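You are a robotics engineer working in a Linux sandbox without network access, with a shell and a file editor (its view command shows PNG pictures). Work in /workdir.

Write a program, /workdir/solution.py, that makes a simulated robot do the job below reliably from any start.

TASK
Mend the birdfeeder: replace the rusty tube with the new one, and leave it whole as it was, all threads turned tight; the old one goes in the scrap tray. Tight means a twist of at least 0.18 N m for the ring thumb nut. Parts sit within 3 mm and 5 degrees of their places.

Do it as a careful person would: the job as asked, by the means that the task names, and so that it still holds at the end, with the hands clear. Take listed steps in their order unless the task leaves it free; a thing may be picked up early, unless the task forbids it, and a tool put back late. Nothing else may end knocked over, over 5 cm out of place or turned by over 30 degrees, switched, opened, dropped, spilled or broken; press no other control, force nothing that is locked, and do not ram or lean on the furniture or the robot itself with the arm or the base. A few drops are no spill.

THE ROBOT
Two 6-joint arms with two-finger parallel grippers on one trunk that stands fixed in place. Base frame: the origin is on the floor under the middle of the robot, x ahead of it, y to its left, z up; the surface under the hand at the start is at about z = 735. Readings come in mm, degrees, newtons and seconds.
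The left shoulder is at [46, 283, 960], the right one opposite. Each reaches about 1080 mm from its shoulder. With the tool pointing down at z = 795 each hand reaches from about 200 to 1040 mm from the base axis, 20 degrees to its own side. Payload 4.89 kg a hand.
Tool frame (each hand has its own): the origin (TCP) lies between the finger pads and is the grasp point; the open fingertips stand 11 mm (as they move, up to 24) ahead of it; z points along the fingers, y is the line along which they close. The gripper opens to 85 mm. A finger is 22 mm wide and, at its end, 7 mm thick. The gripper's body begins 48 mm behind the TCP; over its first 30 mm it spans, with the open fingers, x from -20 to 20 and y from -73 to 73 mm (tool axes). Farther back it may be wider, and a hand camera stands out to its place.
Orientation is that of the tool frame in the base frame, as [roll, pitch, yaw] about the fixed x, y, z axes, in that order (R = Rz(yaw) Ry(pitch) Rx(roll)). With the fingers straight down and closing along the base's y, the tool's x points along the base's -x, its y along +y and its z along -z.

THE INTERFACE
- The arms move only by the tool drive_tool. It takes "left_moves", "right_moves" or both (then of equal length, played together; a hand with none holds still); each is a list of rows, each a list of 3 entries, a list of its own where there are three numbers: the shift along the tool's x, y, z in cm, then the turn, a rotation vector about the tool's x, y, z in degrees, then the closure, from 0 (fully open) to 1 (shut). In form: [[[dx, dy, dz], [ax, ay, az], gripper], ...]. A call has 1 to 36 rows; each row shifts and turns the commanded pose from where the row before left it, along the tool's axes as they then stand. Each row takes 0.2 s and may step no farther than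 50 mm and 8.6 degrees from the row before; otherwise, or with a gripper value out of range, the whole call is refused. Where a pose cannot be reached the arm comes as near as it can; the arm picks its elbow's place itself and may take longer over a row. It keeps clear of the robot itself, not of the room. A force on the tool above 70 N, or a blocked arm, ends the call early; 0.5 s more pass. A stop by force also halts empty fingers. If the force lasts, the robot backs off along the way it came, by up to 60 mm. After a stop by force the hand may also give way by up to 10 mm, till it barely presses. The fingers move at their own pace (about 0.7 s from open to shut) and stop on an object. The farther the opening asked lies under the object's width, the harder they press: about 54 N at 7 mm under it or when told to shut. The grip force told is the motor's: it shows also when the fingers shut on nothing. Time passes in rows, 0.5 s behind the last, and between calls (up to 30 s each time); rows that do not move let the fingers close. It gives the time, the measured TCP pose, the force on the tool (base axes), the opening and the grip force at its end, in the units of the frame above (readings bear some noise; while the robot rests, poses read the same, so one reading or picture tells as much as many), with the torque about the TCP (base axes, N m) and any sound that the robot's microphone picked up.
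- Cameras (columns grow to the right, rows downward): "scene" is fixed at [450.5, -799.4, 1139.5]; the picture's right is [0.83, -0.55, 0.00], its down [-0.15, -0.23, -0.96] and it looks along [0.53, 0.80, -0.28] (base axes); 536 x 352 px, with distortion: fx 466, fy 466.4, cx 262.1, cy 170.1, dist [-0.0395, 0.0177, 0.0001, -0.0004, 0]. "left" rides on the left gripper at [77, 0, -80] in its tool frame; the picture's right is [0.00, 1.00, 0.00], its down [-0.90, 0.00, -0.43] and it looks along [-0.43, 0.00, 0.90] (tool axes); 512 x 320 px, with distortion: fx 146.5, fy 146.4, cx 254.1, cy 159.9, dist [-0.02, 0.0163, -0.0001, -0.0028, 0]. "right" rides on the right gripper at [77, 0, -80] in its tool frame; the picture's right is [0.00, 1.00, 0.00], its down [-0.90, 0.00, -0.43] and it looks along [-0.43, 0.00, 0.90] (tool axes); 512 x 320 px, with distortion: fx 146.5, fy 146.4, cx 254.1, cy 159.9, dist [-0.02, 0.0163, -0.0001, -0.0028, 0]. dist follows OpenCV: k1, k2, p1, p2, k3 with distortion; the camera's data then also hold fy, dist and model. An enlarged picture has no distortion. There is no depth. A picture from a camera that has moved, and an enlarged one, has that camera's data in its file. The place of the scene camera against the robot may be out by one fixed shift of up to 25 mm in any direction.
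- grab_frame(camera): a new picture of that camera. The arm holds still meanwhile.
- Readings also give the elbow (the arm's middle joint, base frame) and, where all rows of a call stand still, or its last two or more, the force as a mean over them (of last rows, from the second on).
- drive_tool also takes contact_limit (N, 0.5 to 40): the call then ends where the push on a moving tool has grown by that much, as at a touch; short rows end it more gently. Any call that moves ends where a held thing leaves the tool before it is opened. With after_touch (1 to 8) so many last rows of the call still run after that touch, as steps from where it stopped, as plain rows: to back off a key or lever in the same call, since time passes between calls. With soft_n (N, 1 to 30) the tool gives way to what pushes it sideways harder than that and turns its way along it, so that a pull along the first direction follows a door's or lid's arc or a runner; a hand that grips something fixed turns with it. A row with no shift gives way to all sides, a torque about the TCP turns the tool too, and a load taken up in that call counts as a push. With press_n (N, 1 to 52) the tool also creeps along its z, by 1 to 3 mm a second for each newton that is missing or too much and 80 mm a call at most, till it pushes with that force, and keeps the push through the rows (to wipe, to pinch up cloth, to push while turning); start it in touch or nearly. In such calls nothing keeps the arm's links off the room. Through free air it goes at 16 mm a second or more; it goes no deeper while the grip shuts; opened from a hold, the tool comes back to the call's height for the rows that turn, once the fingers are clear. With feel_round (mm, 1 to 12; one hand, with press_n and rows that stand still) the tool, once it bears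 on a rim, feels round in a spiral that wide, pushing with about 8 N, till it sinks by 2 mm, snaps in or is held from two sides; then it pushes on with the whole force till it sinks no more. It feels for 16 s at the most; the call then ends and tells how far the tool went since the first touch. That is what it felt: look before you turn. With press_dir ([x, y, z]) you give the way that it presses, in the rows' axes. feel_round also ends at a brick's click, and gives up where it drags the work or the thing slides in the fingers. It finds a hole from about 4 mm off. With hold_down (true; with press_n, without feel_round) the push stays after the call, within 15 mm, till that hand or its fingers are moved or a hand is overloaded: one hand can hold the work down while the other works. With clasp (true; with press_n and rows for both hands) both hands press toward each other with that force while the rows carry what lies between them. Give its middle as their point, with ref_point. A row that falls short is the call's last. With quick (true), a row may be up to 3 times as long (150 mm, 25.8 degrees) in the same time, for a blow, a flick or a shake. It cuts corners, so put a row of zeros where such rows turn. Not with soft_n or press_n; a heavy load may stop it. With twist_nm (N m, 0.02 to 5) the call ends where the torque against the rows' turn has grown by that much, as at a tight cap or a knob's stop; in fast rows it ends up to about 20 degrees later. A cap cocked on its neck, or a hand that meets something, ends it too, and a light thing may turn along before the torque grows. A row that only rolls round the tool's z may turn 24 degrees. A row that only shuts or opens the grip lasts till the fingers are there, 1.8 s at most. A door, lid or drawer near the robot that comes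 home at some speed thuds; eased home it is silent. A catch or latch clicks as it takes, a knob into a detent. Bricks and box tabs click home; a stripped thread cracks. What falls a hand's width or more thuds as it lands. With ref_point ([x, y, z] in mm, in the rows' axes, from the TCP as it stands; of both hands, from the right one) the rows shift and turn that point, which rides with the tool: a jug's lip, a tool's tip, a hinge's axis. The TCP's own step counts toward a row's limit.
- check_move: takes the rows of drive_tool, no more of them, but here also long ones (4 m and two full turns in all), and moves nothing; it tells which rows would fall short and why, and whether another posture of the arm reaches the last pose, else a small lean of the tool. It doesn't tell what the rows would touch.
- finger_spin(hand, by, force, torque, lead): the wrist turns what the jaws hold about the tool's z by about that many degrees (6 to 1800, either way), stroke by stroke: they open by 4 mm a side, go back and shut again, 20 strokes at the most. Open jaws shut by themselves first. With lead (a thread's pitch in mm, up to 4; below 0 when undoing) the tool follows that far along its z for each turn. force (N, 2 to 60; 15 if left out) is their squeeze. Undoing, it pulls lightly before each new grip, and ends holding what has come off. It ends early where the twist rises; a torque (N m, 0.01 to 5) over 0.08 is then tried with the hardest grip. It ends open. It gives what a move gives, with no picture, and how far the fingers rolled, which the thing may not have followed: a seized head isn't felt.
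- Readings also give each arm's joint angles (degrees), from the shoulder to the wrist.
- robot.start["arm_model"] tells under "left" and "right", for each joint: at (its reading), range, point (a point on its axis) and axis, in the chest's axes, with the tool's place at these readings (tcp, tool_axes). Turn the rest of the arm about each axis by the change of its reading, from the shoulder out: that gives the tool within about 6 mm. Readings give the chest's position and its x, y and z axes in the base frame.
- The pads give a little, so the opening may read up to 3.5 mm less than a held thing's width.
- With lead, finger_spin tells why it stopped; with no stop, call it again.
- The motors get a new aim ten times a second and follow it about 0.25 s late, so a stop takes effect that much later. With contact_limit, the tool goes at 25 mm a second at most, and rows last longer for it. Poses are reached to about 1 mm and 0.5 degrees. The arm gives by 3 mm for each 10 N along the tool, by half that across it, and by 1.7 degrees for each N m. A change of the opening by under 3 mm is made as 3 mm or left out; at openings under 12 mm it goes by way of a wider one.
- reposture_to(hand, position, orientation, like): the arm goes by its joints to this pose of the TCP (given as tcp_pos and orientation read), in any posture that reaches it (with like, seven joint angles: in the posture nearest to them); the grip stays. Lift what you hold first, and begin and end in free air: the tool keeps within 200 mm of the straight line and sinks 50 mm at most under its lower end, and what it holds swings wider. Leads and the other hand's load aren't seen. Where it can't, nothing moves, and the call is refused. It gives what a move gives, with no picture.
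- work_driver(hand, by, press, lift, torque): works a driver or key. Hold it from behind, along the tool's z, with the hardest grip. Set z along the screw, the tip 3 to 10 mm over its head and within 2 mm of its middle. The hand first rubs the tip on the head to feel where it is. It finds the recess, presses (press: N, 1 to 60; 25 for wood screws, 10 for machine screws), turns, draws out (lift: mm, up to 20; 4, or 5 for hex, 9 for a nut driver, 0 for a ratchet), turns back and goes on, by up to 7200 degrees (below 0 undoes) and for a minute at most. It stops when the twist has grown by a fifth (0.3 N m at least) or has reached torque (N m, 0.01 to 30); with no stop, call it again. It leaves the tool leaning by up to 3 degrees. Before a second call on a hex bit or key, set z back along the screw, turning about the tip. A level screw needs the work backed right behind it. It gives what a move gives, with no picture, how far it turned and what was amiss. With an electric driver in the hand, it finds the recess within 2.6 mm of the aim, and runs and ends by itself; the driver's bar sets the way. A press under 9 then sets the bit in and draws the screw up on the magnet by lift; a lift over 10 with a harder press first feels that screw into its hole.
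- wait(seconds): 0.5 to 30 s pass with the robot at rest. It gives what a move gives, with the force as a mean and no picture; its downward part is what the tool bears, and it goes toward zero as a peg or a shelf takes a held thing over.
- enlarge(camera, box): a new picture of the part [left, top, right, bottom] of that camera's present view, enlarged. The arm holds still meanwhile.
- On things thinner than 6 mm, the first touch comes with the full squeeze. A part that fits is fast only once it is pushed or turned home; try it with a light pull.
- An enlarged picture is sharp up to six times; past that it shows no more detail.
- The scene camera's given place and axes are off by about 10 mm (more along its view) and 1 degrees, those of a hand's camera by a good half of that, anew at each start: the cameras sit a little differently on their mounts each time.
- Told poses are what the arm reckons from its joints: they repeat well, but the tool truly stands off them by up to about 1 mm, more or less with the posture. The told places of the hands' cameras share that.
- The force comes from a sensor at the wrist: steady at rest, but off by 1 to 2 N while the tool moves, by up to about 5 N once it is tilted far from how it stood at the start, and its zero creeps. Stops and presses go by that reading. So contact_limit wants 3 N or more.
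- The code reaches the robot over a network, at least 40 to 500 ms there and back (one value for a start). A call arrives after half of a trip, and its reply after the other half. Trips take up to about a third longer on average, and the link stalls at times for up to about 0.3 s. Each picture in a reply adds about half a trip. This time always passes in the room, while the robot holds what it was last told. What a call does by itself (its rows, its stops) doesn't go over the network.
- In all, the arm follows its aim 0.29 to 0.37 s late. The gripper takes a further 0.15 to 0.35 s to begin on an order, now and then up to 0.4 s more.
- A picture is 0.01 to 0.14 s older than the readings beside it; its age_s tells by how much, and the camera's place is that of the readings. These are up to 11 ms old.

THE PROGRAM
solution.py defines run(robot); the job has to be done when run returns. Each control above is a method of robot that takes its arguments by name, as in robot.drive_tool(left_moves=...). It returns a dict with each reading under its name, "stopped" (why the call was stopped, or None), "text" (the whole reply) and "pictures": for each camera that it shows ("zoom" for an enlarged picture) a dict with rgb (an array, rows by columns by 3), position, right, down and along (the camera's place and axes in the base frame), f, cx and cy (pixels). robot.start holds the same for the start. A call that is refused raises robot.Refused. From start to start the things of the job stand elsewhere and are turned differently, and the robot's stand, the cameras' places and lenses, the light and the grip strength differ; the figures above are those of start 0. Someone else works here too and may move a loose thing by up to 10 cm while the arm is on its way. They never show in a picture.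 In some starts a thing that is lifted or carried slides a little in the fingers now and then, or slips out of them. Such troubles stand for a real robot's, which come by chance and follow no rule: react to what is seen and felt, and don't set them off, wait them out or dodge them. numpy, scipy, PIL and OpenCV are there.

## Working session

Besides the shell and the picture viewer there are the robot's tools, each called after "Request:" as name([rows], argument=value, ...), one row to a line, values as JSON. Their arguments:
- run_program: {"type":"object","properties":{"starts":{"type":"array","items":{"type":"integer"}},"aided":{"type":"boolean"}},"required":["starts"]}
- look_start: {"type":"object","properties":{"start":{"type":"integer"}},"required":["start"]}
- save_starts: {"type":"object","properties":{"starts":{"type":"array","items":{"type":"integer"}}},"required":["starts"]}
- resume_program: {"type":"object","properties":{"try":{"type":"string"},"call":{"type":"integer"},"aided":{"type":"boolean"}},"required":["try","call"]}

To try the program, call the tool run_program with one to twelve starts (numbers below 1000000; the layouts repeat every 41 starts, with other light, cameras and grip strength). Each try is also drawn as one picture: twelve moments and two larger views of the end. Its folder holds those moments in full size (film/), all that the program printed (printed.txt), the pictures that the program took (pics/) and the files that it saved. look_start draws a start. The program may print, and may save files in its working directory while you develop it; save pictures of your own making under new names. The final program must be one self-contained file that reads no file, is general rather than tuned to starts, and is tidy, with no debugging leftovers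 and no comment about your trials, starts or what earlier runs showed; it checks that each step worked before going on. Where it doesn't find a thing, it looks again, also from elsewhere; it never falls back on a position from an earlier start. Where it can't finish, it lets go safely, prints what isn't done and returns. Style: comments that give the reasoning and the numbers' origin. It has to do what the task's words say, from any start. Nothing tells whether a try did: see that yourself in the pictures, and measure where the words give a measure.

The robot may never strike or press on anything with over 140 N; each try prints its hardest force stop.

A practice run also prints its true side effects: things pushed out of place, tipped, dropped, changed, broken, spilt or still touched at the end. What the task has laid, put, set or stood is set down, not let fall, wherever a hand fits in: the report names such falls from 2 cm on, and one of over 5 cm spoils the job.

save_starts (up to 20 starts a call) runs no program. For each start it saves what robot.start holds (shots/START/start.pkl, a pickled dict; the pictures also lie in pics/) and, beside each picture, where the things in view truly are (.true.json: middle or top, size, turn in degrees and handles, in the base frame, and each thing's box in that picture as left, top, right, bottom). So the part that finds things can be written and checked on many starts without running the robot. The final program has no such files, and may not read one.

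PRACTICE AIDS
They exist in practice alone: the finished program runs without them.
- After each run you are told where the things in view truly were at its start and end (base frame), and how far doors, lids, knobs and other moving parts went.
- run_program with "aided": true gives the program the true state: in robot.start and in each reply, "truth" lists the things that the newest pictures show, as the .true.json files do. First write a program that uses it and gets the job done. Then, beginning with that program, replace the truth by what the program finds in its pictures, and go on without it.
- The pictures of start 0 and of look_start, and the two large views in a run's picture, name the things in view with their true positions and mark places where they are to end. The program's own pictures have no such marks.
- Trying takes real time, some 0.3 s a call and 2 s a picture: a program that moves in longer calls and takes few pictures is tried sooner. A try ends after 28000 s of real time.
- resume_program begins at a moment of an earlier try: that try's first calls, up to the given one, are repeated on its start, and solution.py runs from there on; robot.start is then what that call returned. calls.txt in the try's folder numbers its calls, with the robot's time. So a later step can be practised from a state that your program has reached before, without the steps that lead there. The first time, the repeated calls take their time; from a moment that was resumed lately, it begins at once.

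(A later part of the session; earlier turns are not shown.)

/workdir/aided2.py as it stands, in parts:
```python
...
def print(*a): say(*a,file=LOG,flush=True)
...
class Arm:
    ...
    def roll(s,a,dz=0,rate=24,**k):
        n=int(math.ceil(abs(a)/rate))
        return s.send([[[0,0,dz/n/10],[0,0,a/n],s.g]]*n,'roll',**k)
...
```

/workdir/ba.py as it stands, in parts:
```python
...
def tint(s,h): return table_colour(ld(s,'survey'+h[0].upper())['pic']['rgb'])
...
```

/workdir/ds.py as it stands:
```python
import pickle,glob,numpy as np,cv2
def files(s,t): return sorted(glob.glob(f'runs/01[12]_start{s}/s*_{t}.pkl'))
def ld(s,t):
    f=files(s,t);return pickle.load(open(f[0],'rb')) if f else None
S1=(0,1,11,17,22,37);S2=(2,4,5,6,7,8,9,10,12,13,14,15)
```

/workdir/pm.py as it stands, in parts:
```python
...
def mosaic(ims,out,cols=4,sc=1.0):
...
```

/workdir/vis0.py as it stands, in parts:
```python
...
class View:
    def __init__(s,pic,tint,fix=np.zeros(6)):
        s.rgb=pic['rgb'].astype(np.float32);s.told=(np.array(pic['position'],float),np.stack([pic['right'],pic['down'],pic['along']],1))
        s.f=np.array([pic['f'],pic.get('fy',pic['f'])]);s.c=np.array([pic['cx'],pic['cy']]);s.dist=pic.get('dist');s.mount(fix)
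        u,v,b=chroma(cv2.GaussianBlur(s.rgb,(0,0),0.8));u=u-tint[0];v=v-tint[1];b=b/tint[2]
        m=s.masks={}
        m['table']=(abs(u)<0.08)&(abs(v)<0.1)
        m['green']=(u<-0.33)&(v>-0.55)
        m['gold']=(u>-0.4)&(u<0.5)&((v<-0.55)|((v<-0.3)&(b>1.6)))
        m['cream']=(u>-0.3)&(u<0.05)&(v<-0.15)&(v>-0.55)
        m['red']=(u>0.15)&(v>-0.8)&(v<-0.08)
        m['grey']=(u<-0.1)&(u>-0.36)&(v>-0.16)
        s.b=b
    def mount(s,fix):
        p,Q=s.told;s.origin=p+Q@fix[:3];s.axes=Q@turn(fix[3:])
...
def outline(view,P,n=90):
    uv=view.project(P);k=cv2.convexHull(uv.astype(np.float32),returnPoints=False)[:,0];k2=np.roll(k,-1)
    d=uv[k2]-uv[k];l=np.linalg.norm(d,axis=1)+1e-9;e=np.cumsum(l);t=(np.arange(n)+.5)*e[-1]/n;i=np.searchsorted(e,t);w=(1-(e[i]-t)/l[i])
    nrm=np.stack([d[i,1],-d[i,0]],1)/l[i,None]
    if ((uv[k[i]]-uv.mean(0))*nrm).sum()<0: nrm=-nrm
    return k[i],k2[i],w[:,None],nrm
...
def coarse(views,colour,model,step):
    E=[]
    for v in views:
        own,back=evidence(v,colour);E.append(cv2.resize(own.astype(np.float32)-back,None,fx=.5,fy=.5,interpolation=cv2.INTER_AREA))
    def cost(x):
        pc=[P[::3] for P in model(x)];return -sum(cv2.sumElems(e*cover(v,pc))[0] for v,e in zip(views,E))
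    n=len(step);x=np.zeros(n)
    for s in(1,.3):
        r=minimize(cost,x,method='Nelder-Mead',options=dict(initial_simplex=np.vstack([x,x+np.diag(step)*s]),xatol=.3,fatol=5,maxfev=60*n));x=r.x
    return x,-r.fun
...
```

View /workdir/v/a.png

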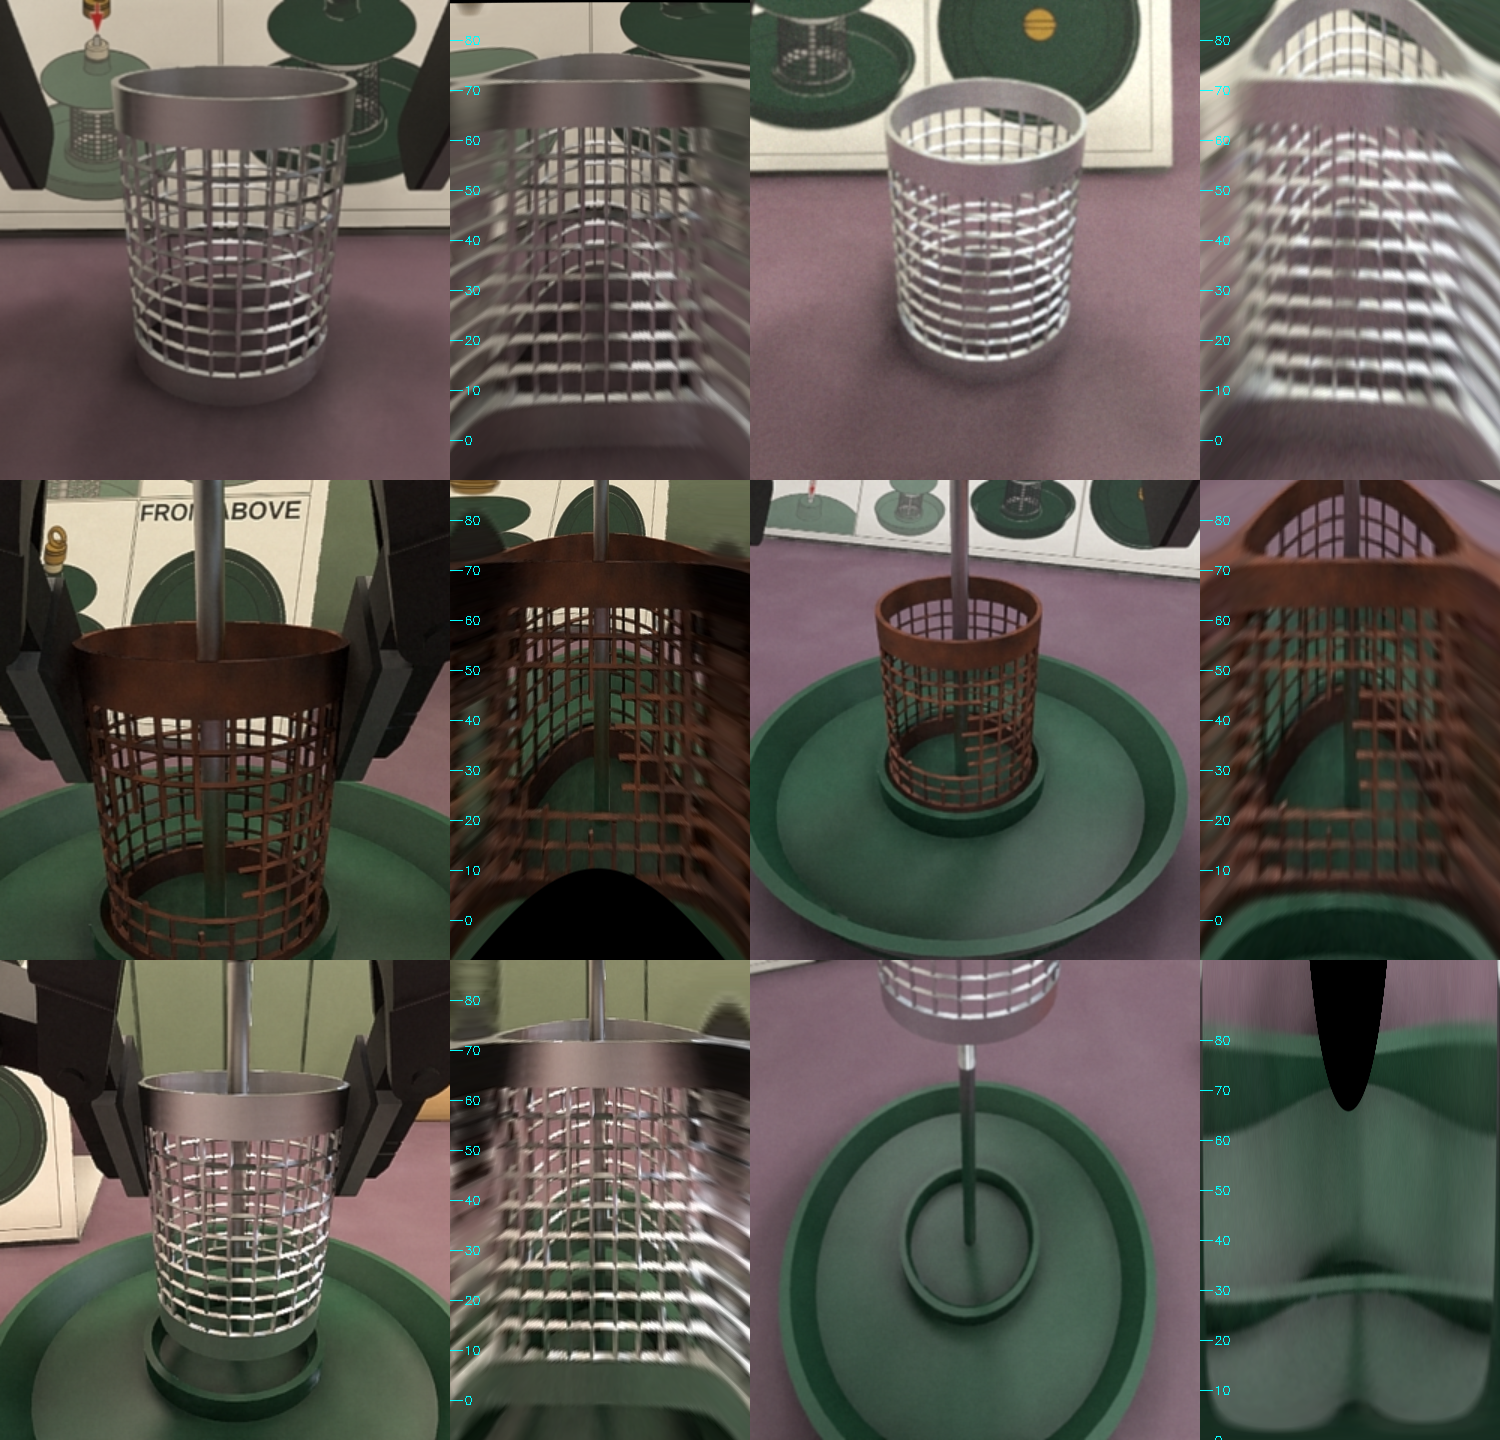

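```bash
mkdir -p /workdir/src; cd /workdir; cat > src/a_head.py <<'E'
"""Mend the birdfeeder: swap its rusty tube for the new one.

The feeder is a stack on a threaded rod that stands in a dish: tube, brass collar, roof,
spacer bead, ring thumb nut. The program takes the stack off from the top, sets the parts
down on free table, stands the old tube in the scrap tray, and builds the stack up again
round the new tube. Every place comes from the hand cameras: the outline of a part's known
shape is fitted to the picture. Units are mm, degrees, newtons and newton metres.
"""
import math
from dataclasses import dataclass

import cv2
import numpy as np
from scipy.ndimage import binary_fill_holes
from scipy.optimize import least_squares, minimize
from scipy.spatial.transform import Rotation

TABLE = 735.0  # height of the work surface, from the robot's description
X, Y, Z = np.eye(3)


class Trouble(Exception):
    """A step cannot be finished."""


class Slipped(Exception):
    """The fingers no longer hold the part."""


# --------------------------------------------------------------------------- geometry

def norm(v):
    return float(np.linalg.norm(v))


def unit(v):
    return v / np.linalg.norm(v, axis=-1, keepdims=True)


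def turn(vector):
    """Rotation matrix of a rotation vector in degrees."""
    return Rotation.from_rotvec(vector, degrees=True).as_matrix()


def turn_of(matrix):
    return Rotation.from_matrix(matrix).as_rotvec(degrees=True)


def angle(a, b):
    return math.degrees(math.atan2(norm(np.cross(a, b)), a @ b))


def aligning(a, b):
    """The smallest rotation that takes direction a to direction b."""
    axis = np.cross(a, b)
    return turn(angle(a, b) * (unit(axis) if norm(axis) > 1e-9 else X))


def on_table(point, height=0.0):
    return np.array([point[0], point[1], TABLE + height])


class Pose:
    """A place p and axes R. A part's origin is the middle of its foot, its z its axis."""

    def __init__(self, p, R=np.eye(3)):
        self.p, self.R = np.array(p, float), R

    def __matmul__(self, other):
        return Pose(self(other.p), self.R @ other.R)

    def __call__(self, points):
        return points @ self.R.T + self.p

    def inverse(self):
        return Pose(-self.R.T @ self.p, self.R.T)

    def shifted(self, by):
        return Pose(self.p + by, self.R)

    def turned(self, rotation, pivot):
        return Pose(pivot + rotation @ (self.p - pivot), rotation @ self.R)

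    @property
    def z(self):
        return self.R[:, 2]

    @property
    def tilt(self):
        return angle(self.z, Z)


# --------------------------------------------------------------------------- the things

CIRCLE = np.linspace(0, 2 * np.pi, 96, endpoint=False)


def lathe(*circles):
    """Points on circles (radius, height) round the z axis."""
    return np.concatenate([np.stack([r * np.cos(CIRCLE), r * np.sin(CIRCLE), 0 * CIRCLE + h], 1)
                           for r, h in circles])


def ring(radius, wire, height):
    """Points on a ring that stands in the xz plane."""
    a, b = np.meshgrid(CIRCLE[::2], CIRCLE[::6])
    r = radius + wire * np.cos(b)
    points = np.stack([r * np.cos(a), wire * np.sin(b), height + r * np.sin(a)], -1)
    return points.reshape(-1, 3)


def rectangle(half_x, half_y, height):
    edge = np.stack([np.cos(CIRCLE), np.sin(CIRCLE)], 1)
    edge /= np.abs(edge).max(1, keepdims=True)
    return np.column_stack([edge * (half_x, half_y), 0 * CIRCLE + height])


@dataclass(eq=False)
class Thing:
    name: str
    colour: str
    pieces: list            # point sets; their convex hulls together give the outline
    seat: float = 0.0       # height of its foot over the table in the whole feeder
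    grip: float = 0.0       # height on its axis at which the pads take it ...
    bite: float = 8.0       # ... this far behind the fingertips
    width: float = 0.0      # its width there
    leans: tuple = (0, 8)   # angles between tool and axis at which it can go on the rod
    side_grip: float = 0.0  # grip height when it has to be stood up first; 0: no such grip
    reversible: bool = False
    mesh: bool = False

    def __post_init__(self):
        self.points = np.concatenate(self.pieces)
        self.radius = np.linalg.norm(self.pieces[0][:, :2], axis=1).max()
        self.height = self.points[:, 2].max()
        self.middle = Z * self.height / 2
        self.size = np.linalg.norm(self.points - self.middle, axis=1).max()

    def at(self, pose):
        return [pose(piece) for piece in self.pieces]


# Sizes are the parts' own, measured from their outlines in calibrated close-ups.
ROD_TOP = 147.5
PITCH = 2.0             # of the rod's thread
THREAD = 8.0            # length of thread that the tight nut covers
HOOPS = np.arange(9, 58, 6.0)   # heights of a tube's wire hoops
TUBE_WALL = lathe(*[(27, h) for h in range(0, 73, 8)])
# The rod would meet the palm if a tube were taken from straight above, hence its lean.
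TUBE = dict(pieces=[TUBE_WALL], seat=11, grip=57, bite=12, width=54, leans=(35, 40),
            side_grip=50, reversible=True, mesh=True)
OLD_TUBE = Thing("rusty tube", "rust", **TUBE)
NEW_TUBE = Thing("new tube", "silver", **TUBE)
# The collar is taken high so that the rod, which comes up through it, stays off the palm.
COLLAR = Thing("brass collar", "gold",
               [lathe((27.5, 7), (27.5, 18), (26.5, 19)), lathe((24, 0), (24, 7))],
               seat=76, grip=15, bite=4, width=55, side_grip=14)
ROOF = Thing("roof", "green",
             [lathe((55.1, 0), (55.1, 1.7), (33, 8), (12, 14)), lathe((12, 14), (12, 29))],
             seat=95, grip=25.5, width=24)
BEAD = Thing("spacer bead", "cream", [lathe((9.1, 0), (11, 1.9), (11, 12.1), (9.1, 14))],
             seat=124, grip=10, width=22, side_grip=11, reversible=True)
# The nut is held by the flat of its ring, where it cannot spin in the fingers.
NUT = Thing("ring thumb nut", "gold", [lathe((12.6, 0), (12.6, 16.2)), ring(10.7, 2.6, 27)],
            seat=138, grip=27, width=6, leans=(0,), side_grip=13)
STACK = (COLLAR, ROOF, BEAD, NUT)

DISH = Thing("dish", "green", [lathe((68, 0), (81.1, 25))])
FEEDER = Thing("feeder", "green", DISH.pieces + [ROOF.pieces[0] + Z * ROOF.seat])
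TRAY = Thing("scrap tray", "orange",
             [np.concatenate([rectangle(58, 83, 0), rectangle(60, 85, 35)])])
TRAY_FLOOR = 4.0
# Floor, socket ring, rim and rod of the dish, as things to keep the hand off.
DISH_SURFACE = np.concatenate(
    [lathe((30, 17), (42, 9), (54, 8), (66, 7), (73, 16), (77, 25), (81, 25))[::2],
     lathe(*[(3, h) for h in np.linspace(15, ROD_TOP, 24)])[::16]])
E
cat > src/b_vision.py <<'E'


# --------------------------------------------------------------------------- pictures

def chroma(rgb):
    """Log ratios red/green and blue/green, which shade leaves alone, and brightness."""
    rgb = rgb.astype(np.float32) + 4  # the offset calms the grain in dark places
    return np.log(rgb[..., 0] / rgb[..., 1]), np.log(rgb[..., 2] / rgb[..., 1]), rgb.mean(-1)


def table_tint(rgb):
    """The mauve table as one camera sees it; all colours are judged against it."""
    red, blue, light = chroma(rgb)
    mauve = (red > 0.1) & (red < 0.45) & (blue > -0.1) & (blue < 0.25) & (light > 50)
    if mauve.mean() < 0.05:
        raise Trouble("the table is not in view")
    return [float(np.median(channel[mauve])) for channel in (red, blue, light)]


class View:
    """One enlarged (so undistorted) hand-camera picture, sorted into colours."""

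    def __init__(self, picture, tint, mount):
        self.rgb = picture["rgb"].astype(np.float32)
        self.told = Pose(picture["position"],
                         np.stack([picture[k] for k in ("right", "down", "along")], 1))
        self.f, self.centre = picture["f"], np.array([picture["cx"], picture["cy"]])
        self.remount(mount)
        red, blue, light = chroma(cv2.GaussianBlur(self.rgb, (0, 0), 0.8))
        red, blue, light = red - tint[0], blue - tint[1], light / tint[2]
        self.red, self.light = red, light
        # Typical (red, blue) against the table: green paint (-0.55, -0.3), brass (0.05, -1.1),
        # bead (-0.15, -0.25), rust and tray (0.5, -0.5), steel and fingers (-0.22, -0.05).
        # The limits lie between these; a glint on brass is paler but very bright.
        reddish = (red > 0.15) & (blue < -0.08) & (blue > -0.4 - red)
        grey = (red < -0.09) & (red > -0.36) & (blue > -0.16)
        self.masks = {
            "table": (abs(red) < 0.08) & (abs(blue) < 0.1),
            "green": (red < -0.33) & (blue > -0.55),
            "gold": (red > -0.4) & (red < 0.5) & ((blue < -0.55) | (blue < -0.3) & (light > 1.6)),
            "cream": (red > -0.3) & (red < 0.05) & (blue < -0.15) & (blue > -0.55),
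            "rust": reddish & (light < 0.62),
            "orange": reddish & (red > 0.35) & (light >= 0.55),
            "silver": grey & (light > 0.75),
        }

    def remount(self, mount):
        """Correct the told camera pose by a shift and a turn in the camera's own axes."""
        self.eye = self.told @ Pose(mount[:3], turn(mount[3:]))

    def project(self, points):
        q = (points - self.eye.p) @ self.eye.R
        return q[..., :2] / np.maximum(q[..., 2:], 1.0) * self.f + self.centre

    def ray(self, pixel):
        return unit(self.eye.R @ np.append((pixel - self.centre) / self.f, 1))

    def scale(self, point):
        """Pixels per mm at a point."""
        return self.f / max((point - self.eye.p) @ self.eye.z, 1.0)

    def cover(self, pieces, shrink=1):
        """Mask of the pixels that the pieces' hulls cover."""
        mask = np.zeros((self.rgb.shape[0] // shrink, self.rgb.shape[1] // shrink), np.uint8)
        for piece in pieces:
            pixels = np.clip((self.project(piece) + 0.5) / shrink - 0.5, -2000, 2000)
            cv2.fillConvexPoly(mask, cv2.convexHull((pixels * 16).astype(np.int32)), 1, shift=4)
        return mask

    def evidence(self, thing, point):
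        """Masks of the thing's colour and of sure background. Grey is neither: it may be a
        finger in front. Gaps in a mesh, between spokes or in the ring count as the thing."""
        gap = int(7 * self.scale(point)) | 1 if thing.mesh else 3
        own = cv2.morphologyEx(self.masks[thing.colour].astype(np.uint8), cv2.MORPH_CLOSE,
                               cv2.getStructuringElement(cv2.MORPH_ELLIPSE, (gap, gap)))
        own = binary_fill_holes(own)
        back = np.any([mask for colour, mask in self.masks.items() if colour != "silver"], 0)
        return own, back & ~own


def sample(image, pixels, outside=0):
    pixels = pixels.astype(np.float32)
    return cv2.remap(image.astype(np.float32), pixels[..., 0], pixels[..., 1], cv2.INTER_LINEAR,
                     borderMode=cv2.BORDER_CONSTANT, borderValue=outside)


class Outline:
    """Points on the outline of posed pieces, each paired with the picture's edge near it."""

    def __init__(self, view, pieces, own, back, span):
        self.view = view
        points = np.concatenate(pieces)
        pixels = view.project(points)
        rows, start = [], 0
        for i, piece in enumerate(pieces):
            first, second, share, normal = self.spread(pixels[start:start + len(piece)])
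            first, second, start = first + start, second + start, start + len(piece)
            at = pixels[first] * (1 - share) + pixels[second] * share
            bare = sample(view.cover(pieces[:i] + pieces[i + 1:]), (at + normal)[None])[0] < 0.5
            rows.append([column[bare] for column in (first, second, share, normal, at)])
        first, second, share, normal, at = (np.concatenate(column) for column in zip(*rows))
        offset, found, visible = self.edges(at, normal, own, back, span)
        self.samples, self.visible = len(at), int(visible.sum())
        self.first, self.second, self.share = first[found], second[found], share[found]
        self.normal, self.edge = normal[found], (at + offset[:, None] * normal)[found]

    @staticmethod
    def spread(pixels, count=90):
        """Evenly spaced places on the hull, each between two points, and outward normals."""
        first = cv2.convexHull(pixels.astype(np.float32), returnPoints=False)[:, 0]
        second = np.roll(first, -1)
        side = pixels[second] - pixels[first]
        length = np.linalg.norm(side, axis=1) + 1e-9
        end = np.cumsum(length)
        way = (np.arange(count) + 0.5) * end[-1] / count
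        i = np.searchsorted(end, way)
        normal = np.stack([side[i, 1], -side[i, 0]], 1) / length[i, None]
        normal *= np.sign(((pixels[first[i]] - pixels.mean(0)) * normal).sum())
        return first[i], second[i], (1 - (end[i] - way) / length[i])[:, None], normal

    def edges(self, at, normal, own, back, span):
        """Along each normal find where the thing's colour gives way to background, then the
        steepest change of colour close by, to a fraction of a pixel."""
        steps = np.arange(-span - 5, span + 5.01, 0.5)
        line = at[:, None] + steps[None, :, None] * normal[:, None]
        own, back, rgb = sample(own, line), sample(back, line), sample(self.view.rgb, line)
        each, inner = np.arange(len(at)), steps[10:-10]

        def mean(values, low, high):
            return np.mean([values[:, 10 + k:len(steps) - 10 + k]
                            for k in range(low, high + 1)], 0)

        step = np.minimum(mean(own, -8, -3), mean(back, 3, 8))
        best = np.argmax(step - 0.1 * abs(inner) / span
                         + 0.3 * (mean(own, -4, 0) - mean(own, 0, 4)), 1)
        found = step[each, best] > 0.7
        # A square root evens out bright and shaded faces, so a highlight does not pull.
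        near = np.sqrt(rgb[each[:, None], best[:, None] + 10 + np.arange(-6, 7)])
        slope = np.linalg.norm(near[:, 2:] - near[:, :-2], axis=-1)
        peak = np.argmax(slope[:, 1:-1] * np.exp(-(np.arange(-4, 5) / 5) ** 2), 1) + 1
        before, top, after = (slope[each, peak + k] for k in (-1, 0, 1))
        fine = np.clip((before - after) / np.minimum(2 * (before - 2 * top + after), -1e-6), -1, 1)
        known = own + back
        middle = len(inner) // 2
        visible = (mean(known, -8, -3)[:, middle] > 0.7) & (mean(known, 3, 8)[:, middle] > 0.7)
        return inner[best] + 0.5 * (peak - 5 + fine), found, visible | found

    def misfit(self, pieces):
        """Distance in pixels of each paired point from its edge."""
        points = np.concatenate(pieces)
        points = points[self.first] * (1 - self.share) + points[self.second] * self.share
        return ((self.view.project(points) - self.edge) * self.normal).sum(1)


# --------------------------------------------------------------------------- fitting poses

class Guess:
    """A rough pose and how far it may be out: three shifts and three turns (about the thing's
    middle) along the given axes. A spread of 0 holds that freedom fixed."""

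    def __init__(self, thing, pose, spread, axes=np.eye(3)):
        self.thing, self.pose, self.axes = thing, pose, axes
        self.spread = np.diag(np.array(spread, float))[np.nonzero(spread)]
        self.count = len(self.spread)

    def __call__(self, x):
        move = x @ self.spread
        pose = self.pose.turned(turn(self.axes @ move[3:]), self.pose(self.thing.middle))
        return pose.shifted(self.axes @ move[:3])


def descend(cost, start, size):
    simplex = np.vstack([start, start + size * np.eye(len(start))])
    return minimize(cost, start, method="Nelder-Mead", options=dict(
        initial_simplex=simplex, xatol=0.02, fatol=np.inf, maxfev=50 * len(start)))


def fit_area(views, guesses):
    """Of the guesses, the one (and its setting) whose shape best covers the thing's colour."""
    thing = guesses[0].thing
    worth = []
    for view in views:
        own, back = view.evidence(thing, guesses[0].pose.p)
        size = (own.shape[1] // 2, own.shape[0] // 2)
        worth.append(cv2.resize(own.astype(np.float32) - back, size, interpolation=cv2.INTER_AREA))
    sparse = [piece[::3] for piece in thing.pieces]

    def cost_of(guess):
        def cost(x):
            pose = guess(x)
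            pieces = [pose(piece) for piece in sparse]
            return x @ x - sum(cv2.sumElems(w * view.cover(pieces, 2))[0]
                               for view, w in zip(views, worth))
        return cost

    tries = [(descend(cost_of(guess), np.zeros(guess.count), 1), guess) for guess in guesses]
    tries.sort(key=lambda entry: entry[0].fun)
    tries = [(descend(cost_of(guess), found.x, 0.3), guess) for found, guess in tries[:3]]
    found, guess = min(tries, key=lambda entry: entry[0].fun)
    return guess, found.x


def fit_edges(views, guess, x):
    """Refine a setting on the picture's edges. Returns the pose and the share of the visible
    outline that lies on an edge."""
    thing = guess.thing
    masks = [view.evidence(thing, guess.pose.p) for view in views]
    for span in (8, 4, 3):
        outlines = [Outline(view, thing.at(guess(x)), *mask, span)
                    for view, mask in zip(views, masks)]

        def misfit(x):
            pieces = thing.at(guess(x))
            return np.concatenate([outline.misfit(pieces) for outline in outlines])

        x = least_squares(lambda x: np.append(misfit(x), x), x, loss="soft_l1", f_scale=0.7).x
    # 1.5 px is the blur of a picture; close up, a chamfer's 0.4 mm is more than that.
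    close = max(1.5, 0.4 * views[0].scale(guess(x).p))
    visible = max(sum(outline.visible for outline in outlines),
                  0.3 * sum(outline.samples for outline in outlines))
    return guess(x), (abs(misfit(x)) < close).sum() / visible


def fit_hoops(views, guess, x, reach):
    """Fit a mesh tube. Its bands mirror the surroundings, so the outline is unsure, but the
    hoops and the rim stand out as lines against the places 2 mm over and under them."""
    thing = guess.thing
    hoops = lathe(*[(26.3, h) for h in HOOPS], (26.2, 72), (26.2, 72))[::3]
    bands = lathe((27, 3), (27, 66))[::3]
    points = np.concatenate([hoops, bands])
    points = np.concatenate([points, points + 2 * Z, points - 2 * Z])
    outward = unit(points[:len(points) // 3] * (1, 1, 0))
    weight = np.append(np.ones(len(hoops)), -np.ones(len(bands)))
    images = []
    for view in views:
        image = np.log(view.light) if thing.colour == "silver" else 2 * view.red
        images.append(cv2.GaussianBlur(image, (0, 0), 0.4 * view.scale(guess.pose.p)))

    def score(poses):
        R, p = np.array([pose.R for pose in poses]), np.array([pose.p for pose in poses])
        world = points @ R.transpose(0, 2, 1) + p[:, None]
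        total = 0
        for view, image in zip(views, images):
            on, over, under = np.split(sample(image, view.project(world), np.nan), 3, 1)
            line = np.nan_to_num(np.tanh((on - np.maximum(over, under)) / 0.15))
            facing = outward @ (R[0].T @ (view.eye.p - p[0])) > 0
            # The far side counts half, being seen through the near one. A band has no lines.
            line = np.where(weight > 0, line * (0.5 + 0.5 * facing),
                            -np.maximum(line, 0) * facing)
            total = total + line.mean(1) / len(views)
        return total

    # The hoops repeat every 6 mm, so there are many near misses: scatter first, then climb.
    starts = x + np.random.default_rng(0).normal(0, reach, (400 * guess.count, guess.count))
    scores = np.concatenate([score([guess(s) for s in batch])
                             for batch in np.split(starts, guess.count)])
    found = min((descend(lambda s: 0.002 * s @ s - score([guess(s)])[0], starts[i], 0.1)
                 for i in np.argsort(-scores)[:6]), key=lambda result: result.fun)
    return guess(found.x), score([guess(found.x)])[0]


def fit(views, guess):
    if guess.thing.mesh:
        return fit_hoops(views, guess, np.zeros(guess.count), 0.8)
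    return fit_edges(views, *fit_area(views, [guess]))
E
cat > build.sh <<'E'
cat src/[a-z]_*.py > /workdir/sol.py
E
cat > tv.py <<'E'
import sys,time,importlib
from ds import *;from sol import *;from pm import mosaic
np.set_printoptions(precision=2,suppress=True,linewidth=160)
C=pickle.load(open('cal.pkl','rb'))
TN={COLLAR:'brass collar',ROOF:'feeder roof',BEAD:'spacer bead',NUT:'ring thumb nut',OLD_TUBE:'rusty tube',NEW_TUBE:'new tube',DISH:'birdfeeder dish',TRAY:'scrap tray'}
def view(s,t):
    d=ld(s,t);return View(d['pic'],table_tint(ld(s,'survey'+d['hand'][0].upper())['pic']['rgb']),C.get((s,d['hand']),np.zeros(6))),d
def tpose(d,th):
    t=d['truth'][TN[th]];return Pose([*t['centre'][:2],t['foot_top_z'][0]],turn(Z*(t['yaw']+90*(th is TRAY))))
def draw(v,th,pose,size=None):
    im=v.rgb.astype(np.uint8).copy()
    for P in th.at(pose): cv2.polylines(im,[cv2.convexHull((v.project(P)*16).astype(np.int32))],True,(0,255,255),1,cv2.LINE_AA,4)
    if size: im=cv2.getRectSubPix(im,(size,size),tuple(v.project(pose(th.middle))))
    return im[::-1,::-1]
if __name__=='__main__':
  rng=np.random.default_rng(1);bad=[]
  T=[(th,[t+'_'+k for t in ts],hand) for th,k in((NUT,'nut'),(BEAD,'bead'),(ROOF,'roof'),(COLLAR,'collar')) for ts,hand in((('parked','find'),0),(('pre','set' if k!='nut' else 'end'),0),(('regrip',),1),(('over',),1),(('park',),1))]
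  T+=[(DISH,['dish_'+k],0) for k in('collar','roof','bead','nut')]+[(DISH,['over_new'],0),(DISH,['low_new','pre_old'],0),(TRAY,['tray'],0)]
  T+=[(NEW_TUBE,[t+'_new'],t in('grip','lift','low')) for t in('top','pre','at','grip','lift','low','set')]+[(OLD_TUBE,[t],t in('grip_old','lift_old','park_old')) for t in('pre_old','grip_old','lift_old','park_old','scrapped')]
  for th,tags,hand in T:
    if len(sys.argv)>1 and not any(a in th.name for a in sys.argv[1:]): continue
    E=[];t0=time.time()
    for s in S1:
      for t in tags:
        v,d=view(s,t);tp=tpose(d,th)
        if hand: sp=(4,.7,4,0,6,0);ax=d['R']
        else: sp=(8,8,0,0,0,25 if th in(NUT,TRAY) else 0);ax=np.eye(3)
        g=Guess(th,tp,sp,ax);g=Guess(th,g(rng.uniform(-1,1,g.count)),sp,ax)
        p,q=fit([v],g);Rw=ax if hand else np.eye(3);e=np.append(Rw.T@(p.p-tp.p),(Rw.T@turn_of(p.R@tp.R.T))[1 if hand else 2]);E.append(np.append(e,q))
        if norm(e[:3])>2 or abs(e[3])>4: bad.append((f'{s}{t} {np.round(e,1)}',draw(v,th,p,300)))
    E=np.array(E);print(f'{th.name[-6:]:6s} {tags[0]:13s}','mean',E.mean(0)[:4],'sd',E.std(0)[:4],'q',np.array([E[:,4].min(),E[:,4].mean()]),round((time.time()-t0)/len(E),2))
  print(len(bad));bad and mosaic(bad[:24],'v/a.png',6,1)
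E
sh build.sh; python tv.py
```

```text
mb nut parked_nut    mean [-0.3  -0.15  0.    0.51] sd [0.23 0.66 0.   3.23] q [0.6  0.88] 0.04
mb nut pre_nut       mean [-0.02 -0.29  0.    0.31] sd [0.36 0.63 0.   1.15] q [0.82 0.91] 0.04
mb nut regrip_nut    mean [ 0.23  0.   -0.62 -0.64] sd [0.58 0.53 1.35 1.4 ] q [0.64 0.85] 0.04
mb nut over_nut      mean [-0.06  0.02  0.2   0.42] sd [0.7  0.6  0.47 0.27] q [0.81 0.92] 0.04
mb nut park_nut      mean [ 0.05 -0.05 -0.42 -0.34] sd [0.69 0.77 1.   1.26] q [0.68 0.83] 0.04
r bead parked_bead   mean [ 0.22 -0.35  0.    0.  ] sd [0.47 0.59 0.   0.  ] q [1. 1.] 0.03
r bead pre_bead      mean [ 0.05 -0.3   0.    0.  ] sd [0.32 0.62 0.   0.  ] q [0.99 1.  ] 0.03
r bead regrip_bead   mean [-0.29  0.23  0.24 -2.18] sd [0.59 0.63 0.31 1.47] q [0.51 0.53] 0.04
r bead over_bead     mean [ 0.   -0.26 -0.55 -2.32] sd [1.51 0.55 1.6  2.01] q [0.34 0.51] 0.04
r bead park_bead     mean [-0.49 -0.15  0.63 -3.29] sd [0.44 0.59 0.27 1.26] q [0.53 0.55] 0.04
roof   parked_roof   mean [ 0.18 -0.16  0.    0.  ] sd [0.48 0.8  0.   0.  ] q [0.98 1.  ] 0.03
roof   pre_roof      mean [-25.3    0.88   0.     0.  ] sd [1.01 6.8  0.   0.  ] q [0.28 0.34] 0.03
roof   regrip_roof   mean [-0.16 -0.14 -0.31  0.33] sd [0.26 0.46 0.12 0.09] q [0.97 0.99] 0.04
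roof   over_roof     mean [ 12.52  -0.05  -1.94 -12.69] sd [6.28 0.73 1.23 6.6 ] q [0.3  0.37] 0.05
roof   park_roof     mean [ 0.05 -0.07 -0.3   0.35] sd [0.34 0.49 0.26 0.15] q [0.99 0.99] 0.04
collar parked_collar mean [ 0.9  -0.15  0.    0.  ] sd [0.83 0.6  0.   0.  ] q [0.3  0.59] 0.03
collar pre_collar    mean [ 0.35 -0.22  0.    0.  ] sd [0.43 0.66 0.   0.  ] q [0.7  0.81] 0.03
collar regrip_collar mean [-0.79  0.18  0.24 -0.36] sd [1.28 0.58 1.48 1.75] q [0.72 0.84] 0.04
collar over_collar   mean [-0.94  0.    0.66 -1.19] sd [0.5  0.64 0.51 0.53] q [0.82 0.88] 0.04
collar park_collar   mean [-1.07  0.18  0.23 -0.73] sd [0.86 0.69 1.14 1.3 ] q [0.81 0.86] 0.04
dish   dish_collar   mean [ 0.1  -0.18  0.    0.  ] sd [0.37 0.36 0.   0.  ] q [0.83 0.84] 0.03
dish   dish_roof     mean [ 0.16 -0.14  0.    0.  ] sd [0.32 0.5  0.   0.  ] q [0.55 0.57] 0.03
dish   dish_bead     mean [ 0.05 -0.22  0.    0.  ] sd [0.35 0.4  0.   0.  ] q [0.62 0.66] 0.03
dish   dish_nut      mean [ 0.09 -0.2   0.    0.  ] sd [0.39 0.45 0.   0.  ] q [0.62 0.65] 0.03
dish   over_new      mean [-0.1  -0.39  0.    0.  ] sd [0.35 0.4  0.   0.  ] q [0.99 1.  ] 0.03
dish   low_new       mean [ 0.02 -0.11  0.    0.  ] sd [0.57 0.53 0.   0.  ] q [0.78 0.93] 0.03
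p tray tray          mean [-0.61 -0.06  0.   -0.03] sd [0.93 0.6  0.   0.11] q [0.78 0.88] 0.03
w tube top_new       mean [-0.15 -0.16  0.    0.  ] sd [0.14 0.44 0.   0.  ] q [0.04 0.09] 0.09
w tube pre_new       mean [-0.38  0.08  0.    0.  ] sd [0.85 0.95 0.   0.  ] q [0.21 0.25] 0.08
w tube at_new        mean [-0.4 -0.1  0.   0. ] sd [0.75 0.37 0.   0.  ] q [0.08 0.13] 0.08
w tube grip_new      mean [ 0.12 -0.11 -0.28  0.02] sd [0.3  0.64 0.18 0.22] q [0.13 0.14] 0.18
w tube lift_new      mean [ 0.04 -0.35 -0.52 -0.17] sd [0.43 0.42 0.21 0.21] q [0.14 0.17] 0.19
w tube low_new       mean [-0.35 -0.07 -0.68 -0.12] sd [0.47 0.32 1.34 0.26] q [-0.12  0.1 ] 0.19
w tube set_new       mean [-0.57  3.19  0.    0.  ] sd [1.07 7.96 0.   0.  ] q [-0.11  0.19] 0.09
y tube pre_old       mean [-0.17 -0.37  0.    0.  ] sd [0.74 0.8  0.   0.  ] q [-0.11 -0.09] 0.08
y tube grip_old      mean [ 1.83 -0.15  3.68  2.57] sd [2.29 0.87 1.6  3.04] q [-0.01  0.02] 0.18
y tube lift_old      mean [-0.84  0.43  0.8   1.26] sd [2.19 0.57 5.1  4.24] q [-0.02  0.01] 0.2
y tube park_old      mean [3.71 0.28 2.4  0.94] sd [2.03 0.43 2.47 4.87] q [-0.07 -0.06] 0.18
y tube scrapped      mean [-2.65 -1.28  0.    0.  ] sd [0.61 0.55 0.   0.  ] q [-0.11 -0.09] 0.09
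59
```

```bash
cd /workdir; cat > t.py <<'E'
from tv import *
ims=[]
COL={'table':(110,90,100),'green':(0,200,0),'cream':(255,150,255),'rust':(150,60,0),'orange':(255,0,0),'silver':(255,255,255),'gold':(255,230,0)}
def cls(v):
    c=np.zeros(v.rgb.shape,np.uint8)
    for k in COL: c[v.masks[k]]=COL[k]
    return c
if __name__=='__main__':
  for s,t,th in((0,'parked_collar',COLLAR),(11,'regrip_collar',COLLAR),(22,'over_bead',BEAD),(1,'regrip_nut',NUT),(0,'pre_old',OLD_TUBE),(1,'grip_old',OLD_TUBE),(11,'park_old',OLD_TUBE),(22,'scrapped',OLD_TUBE),(17,'lift_old',OLD_TUBE),(37,'low_new',NEW_TUBE),(0,'top_new',NEW_TUBE),(37,'set_new',NEW_TUBE)):
    v,d=view(s,t);p=tpose(d,th);u=tuple(v.project(p(th.middle)))
    ims+=[(f'{s}{t}',draw(v,th,p,280)),('',cv2.getRectSubPix(cls(v),(280,280),u)[::-1,::-1])]
  mosaic(ims,'v/a.png',6,1)
E
python t.py
```

```text
(no output)
```

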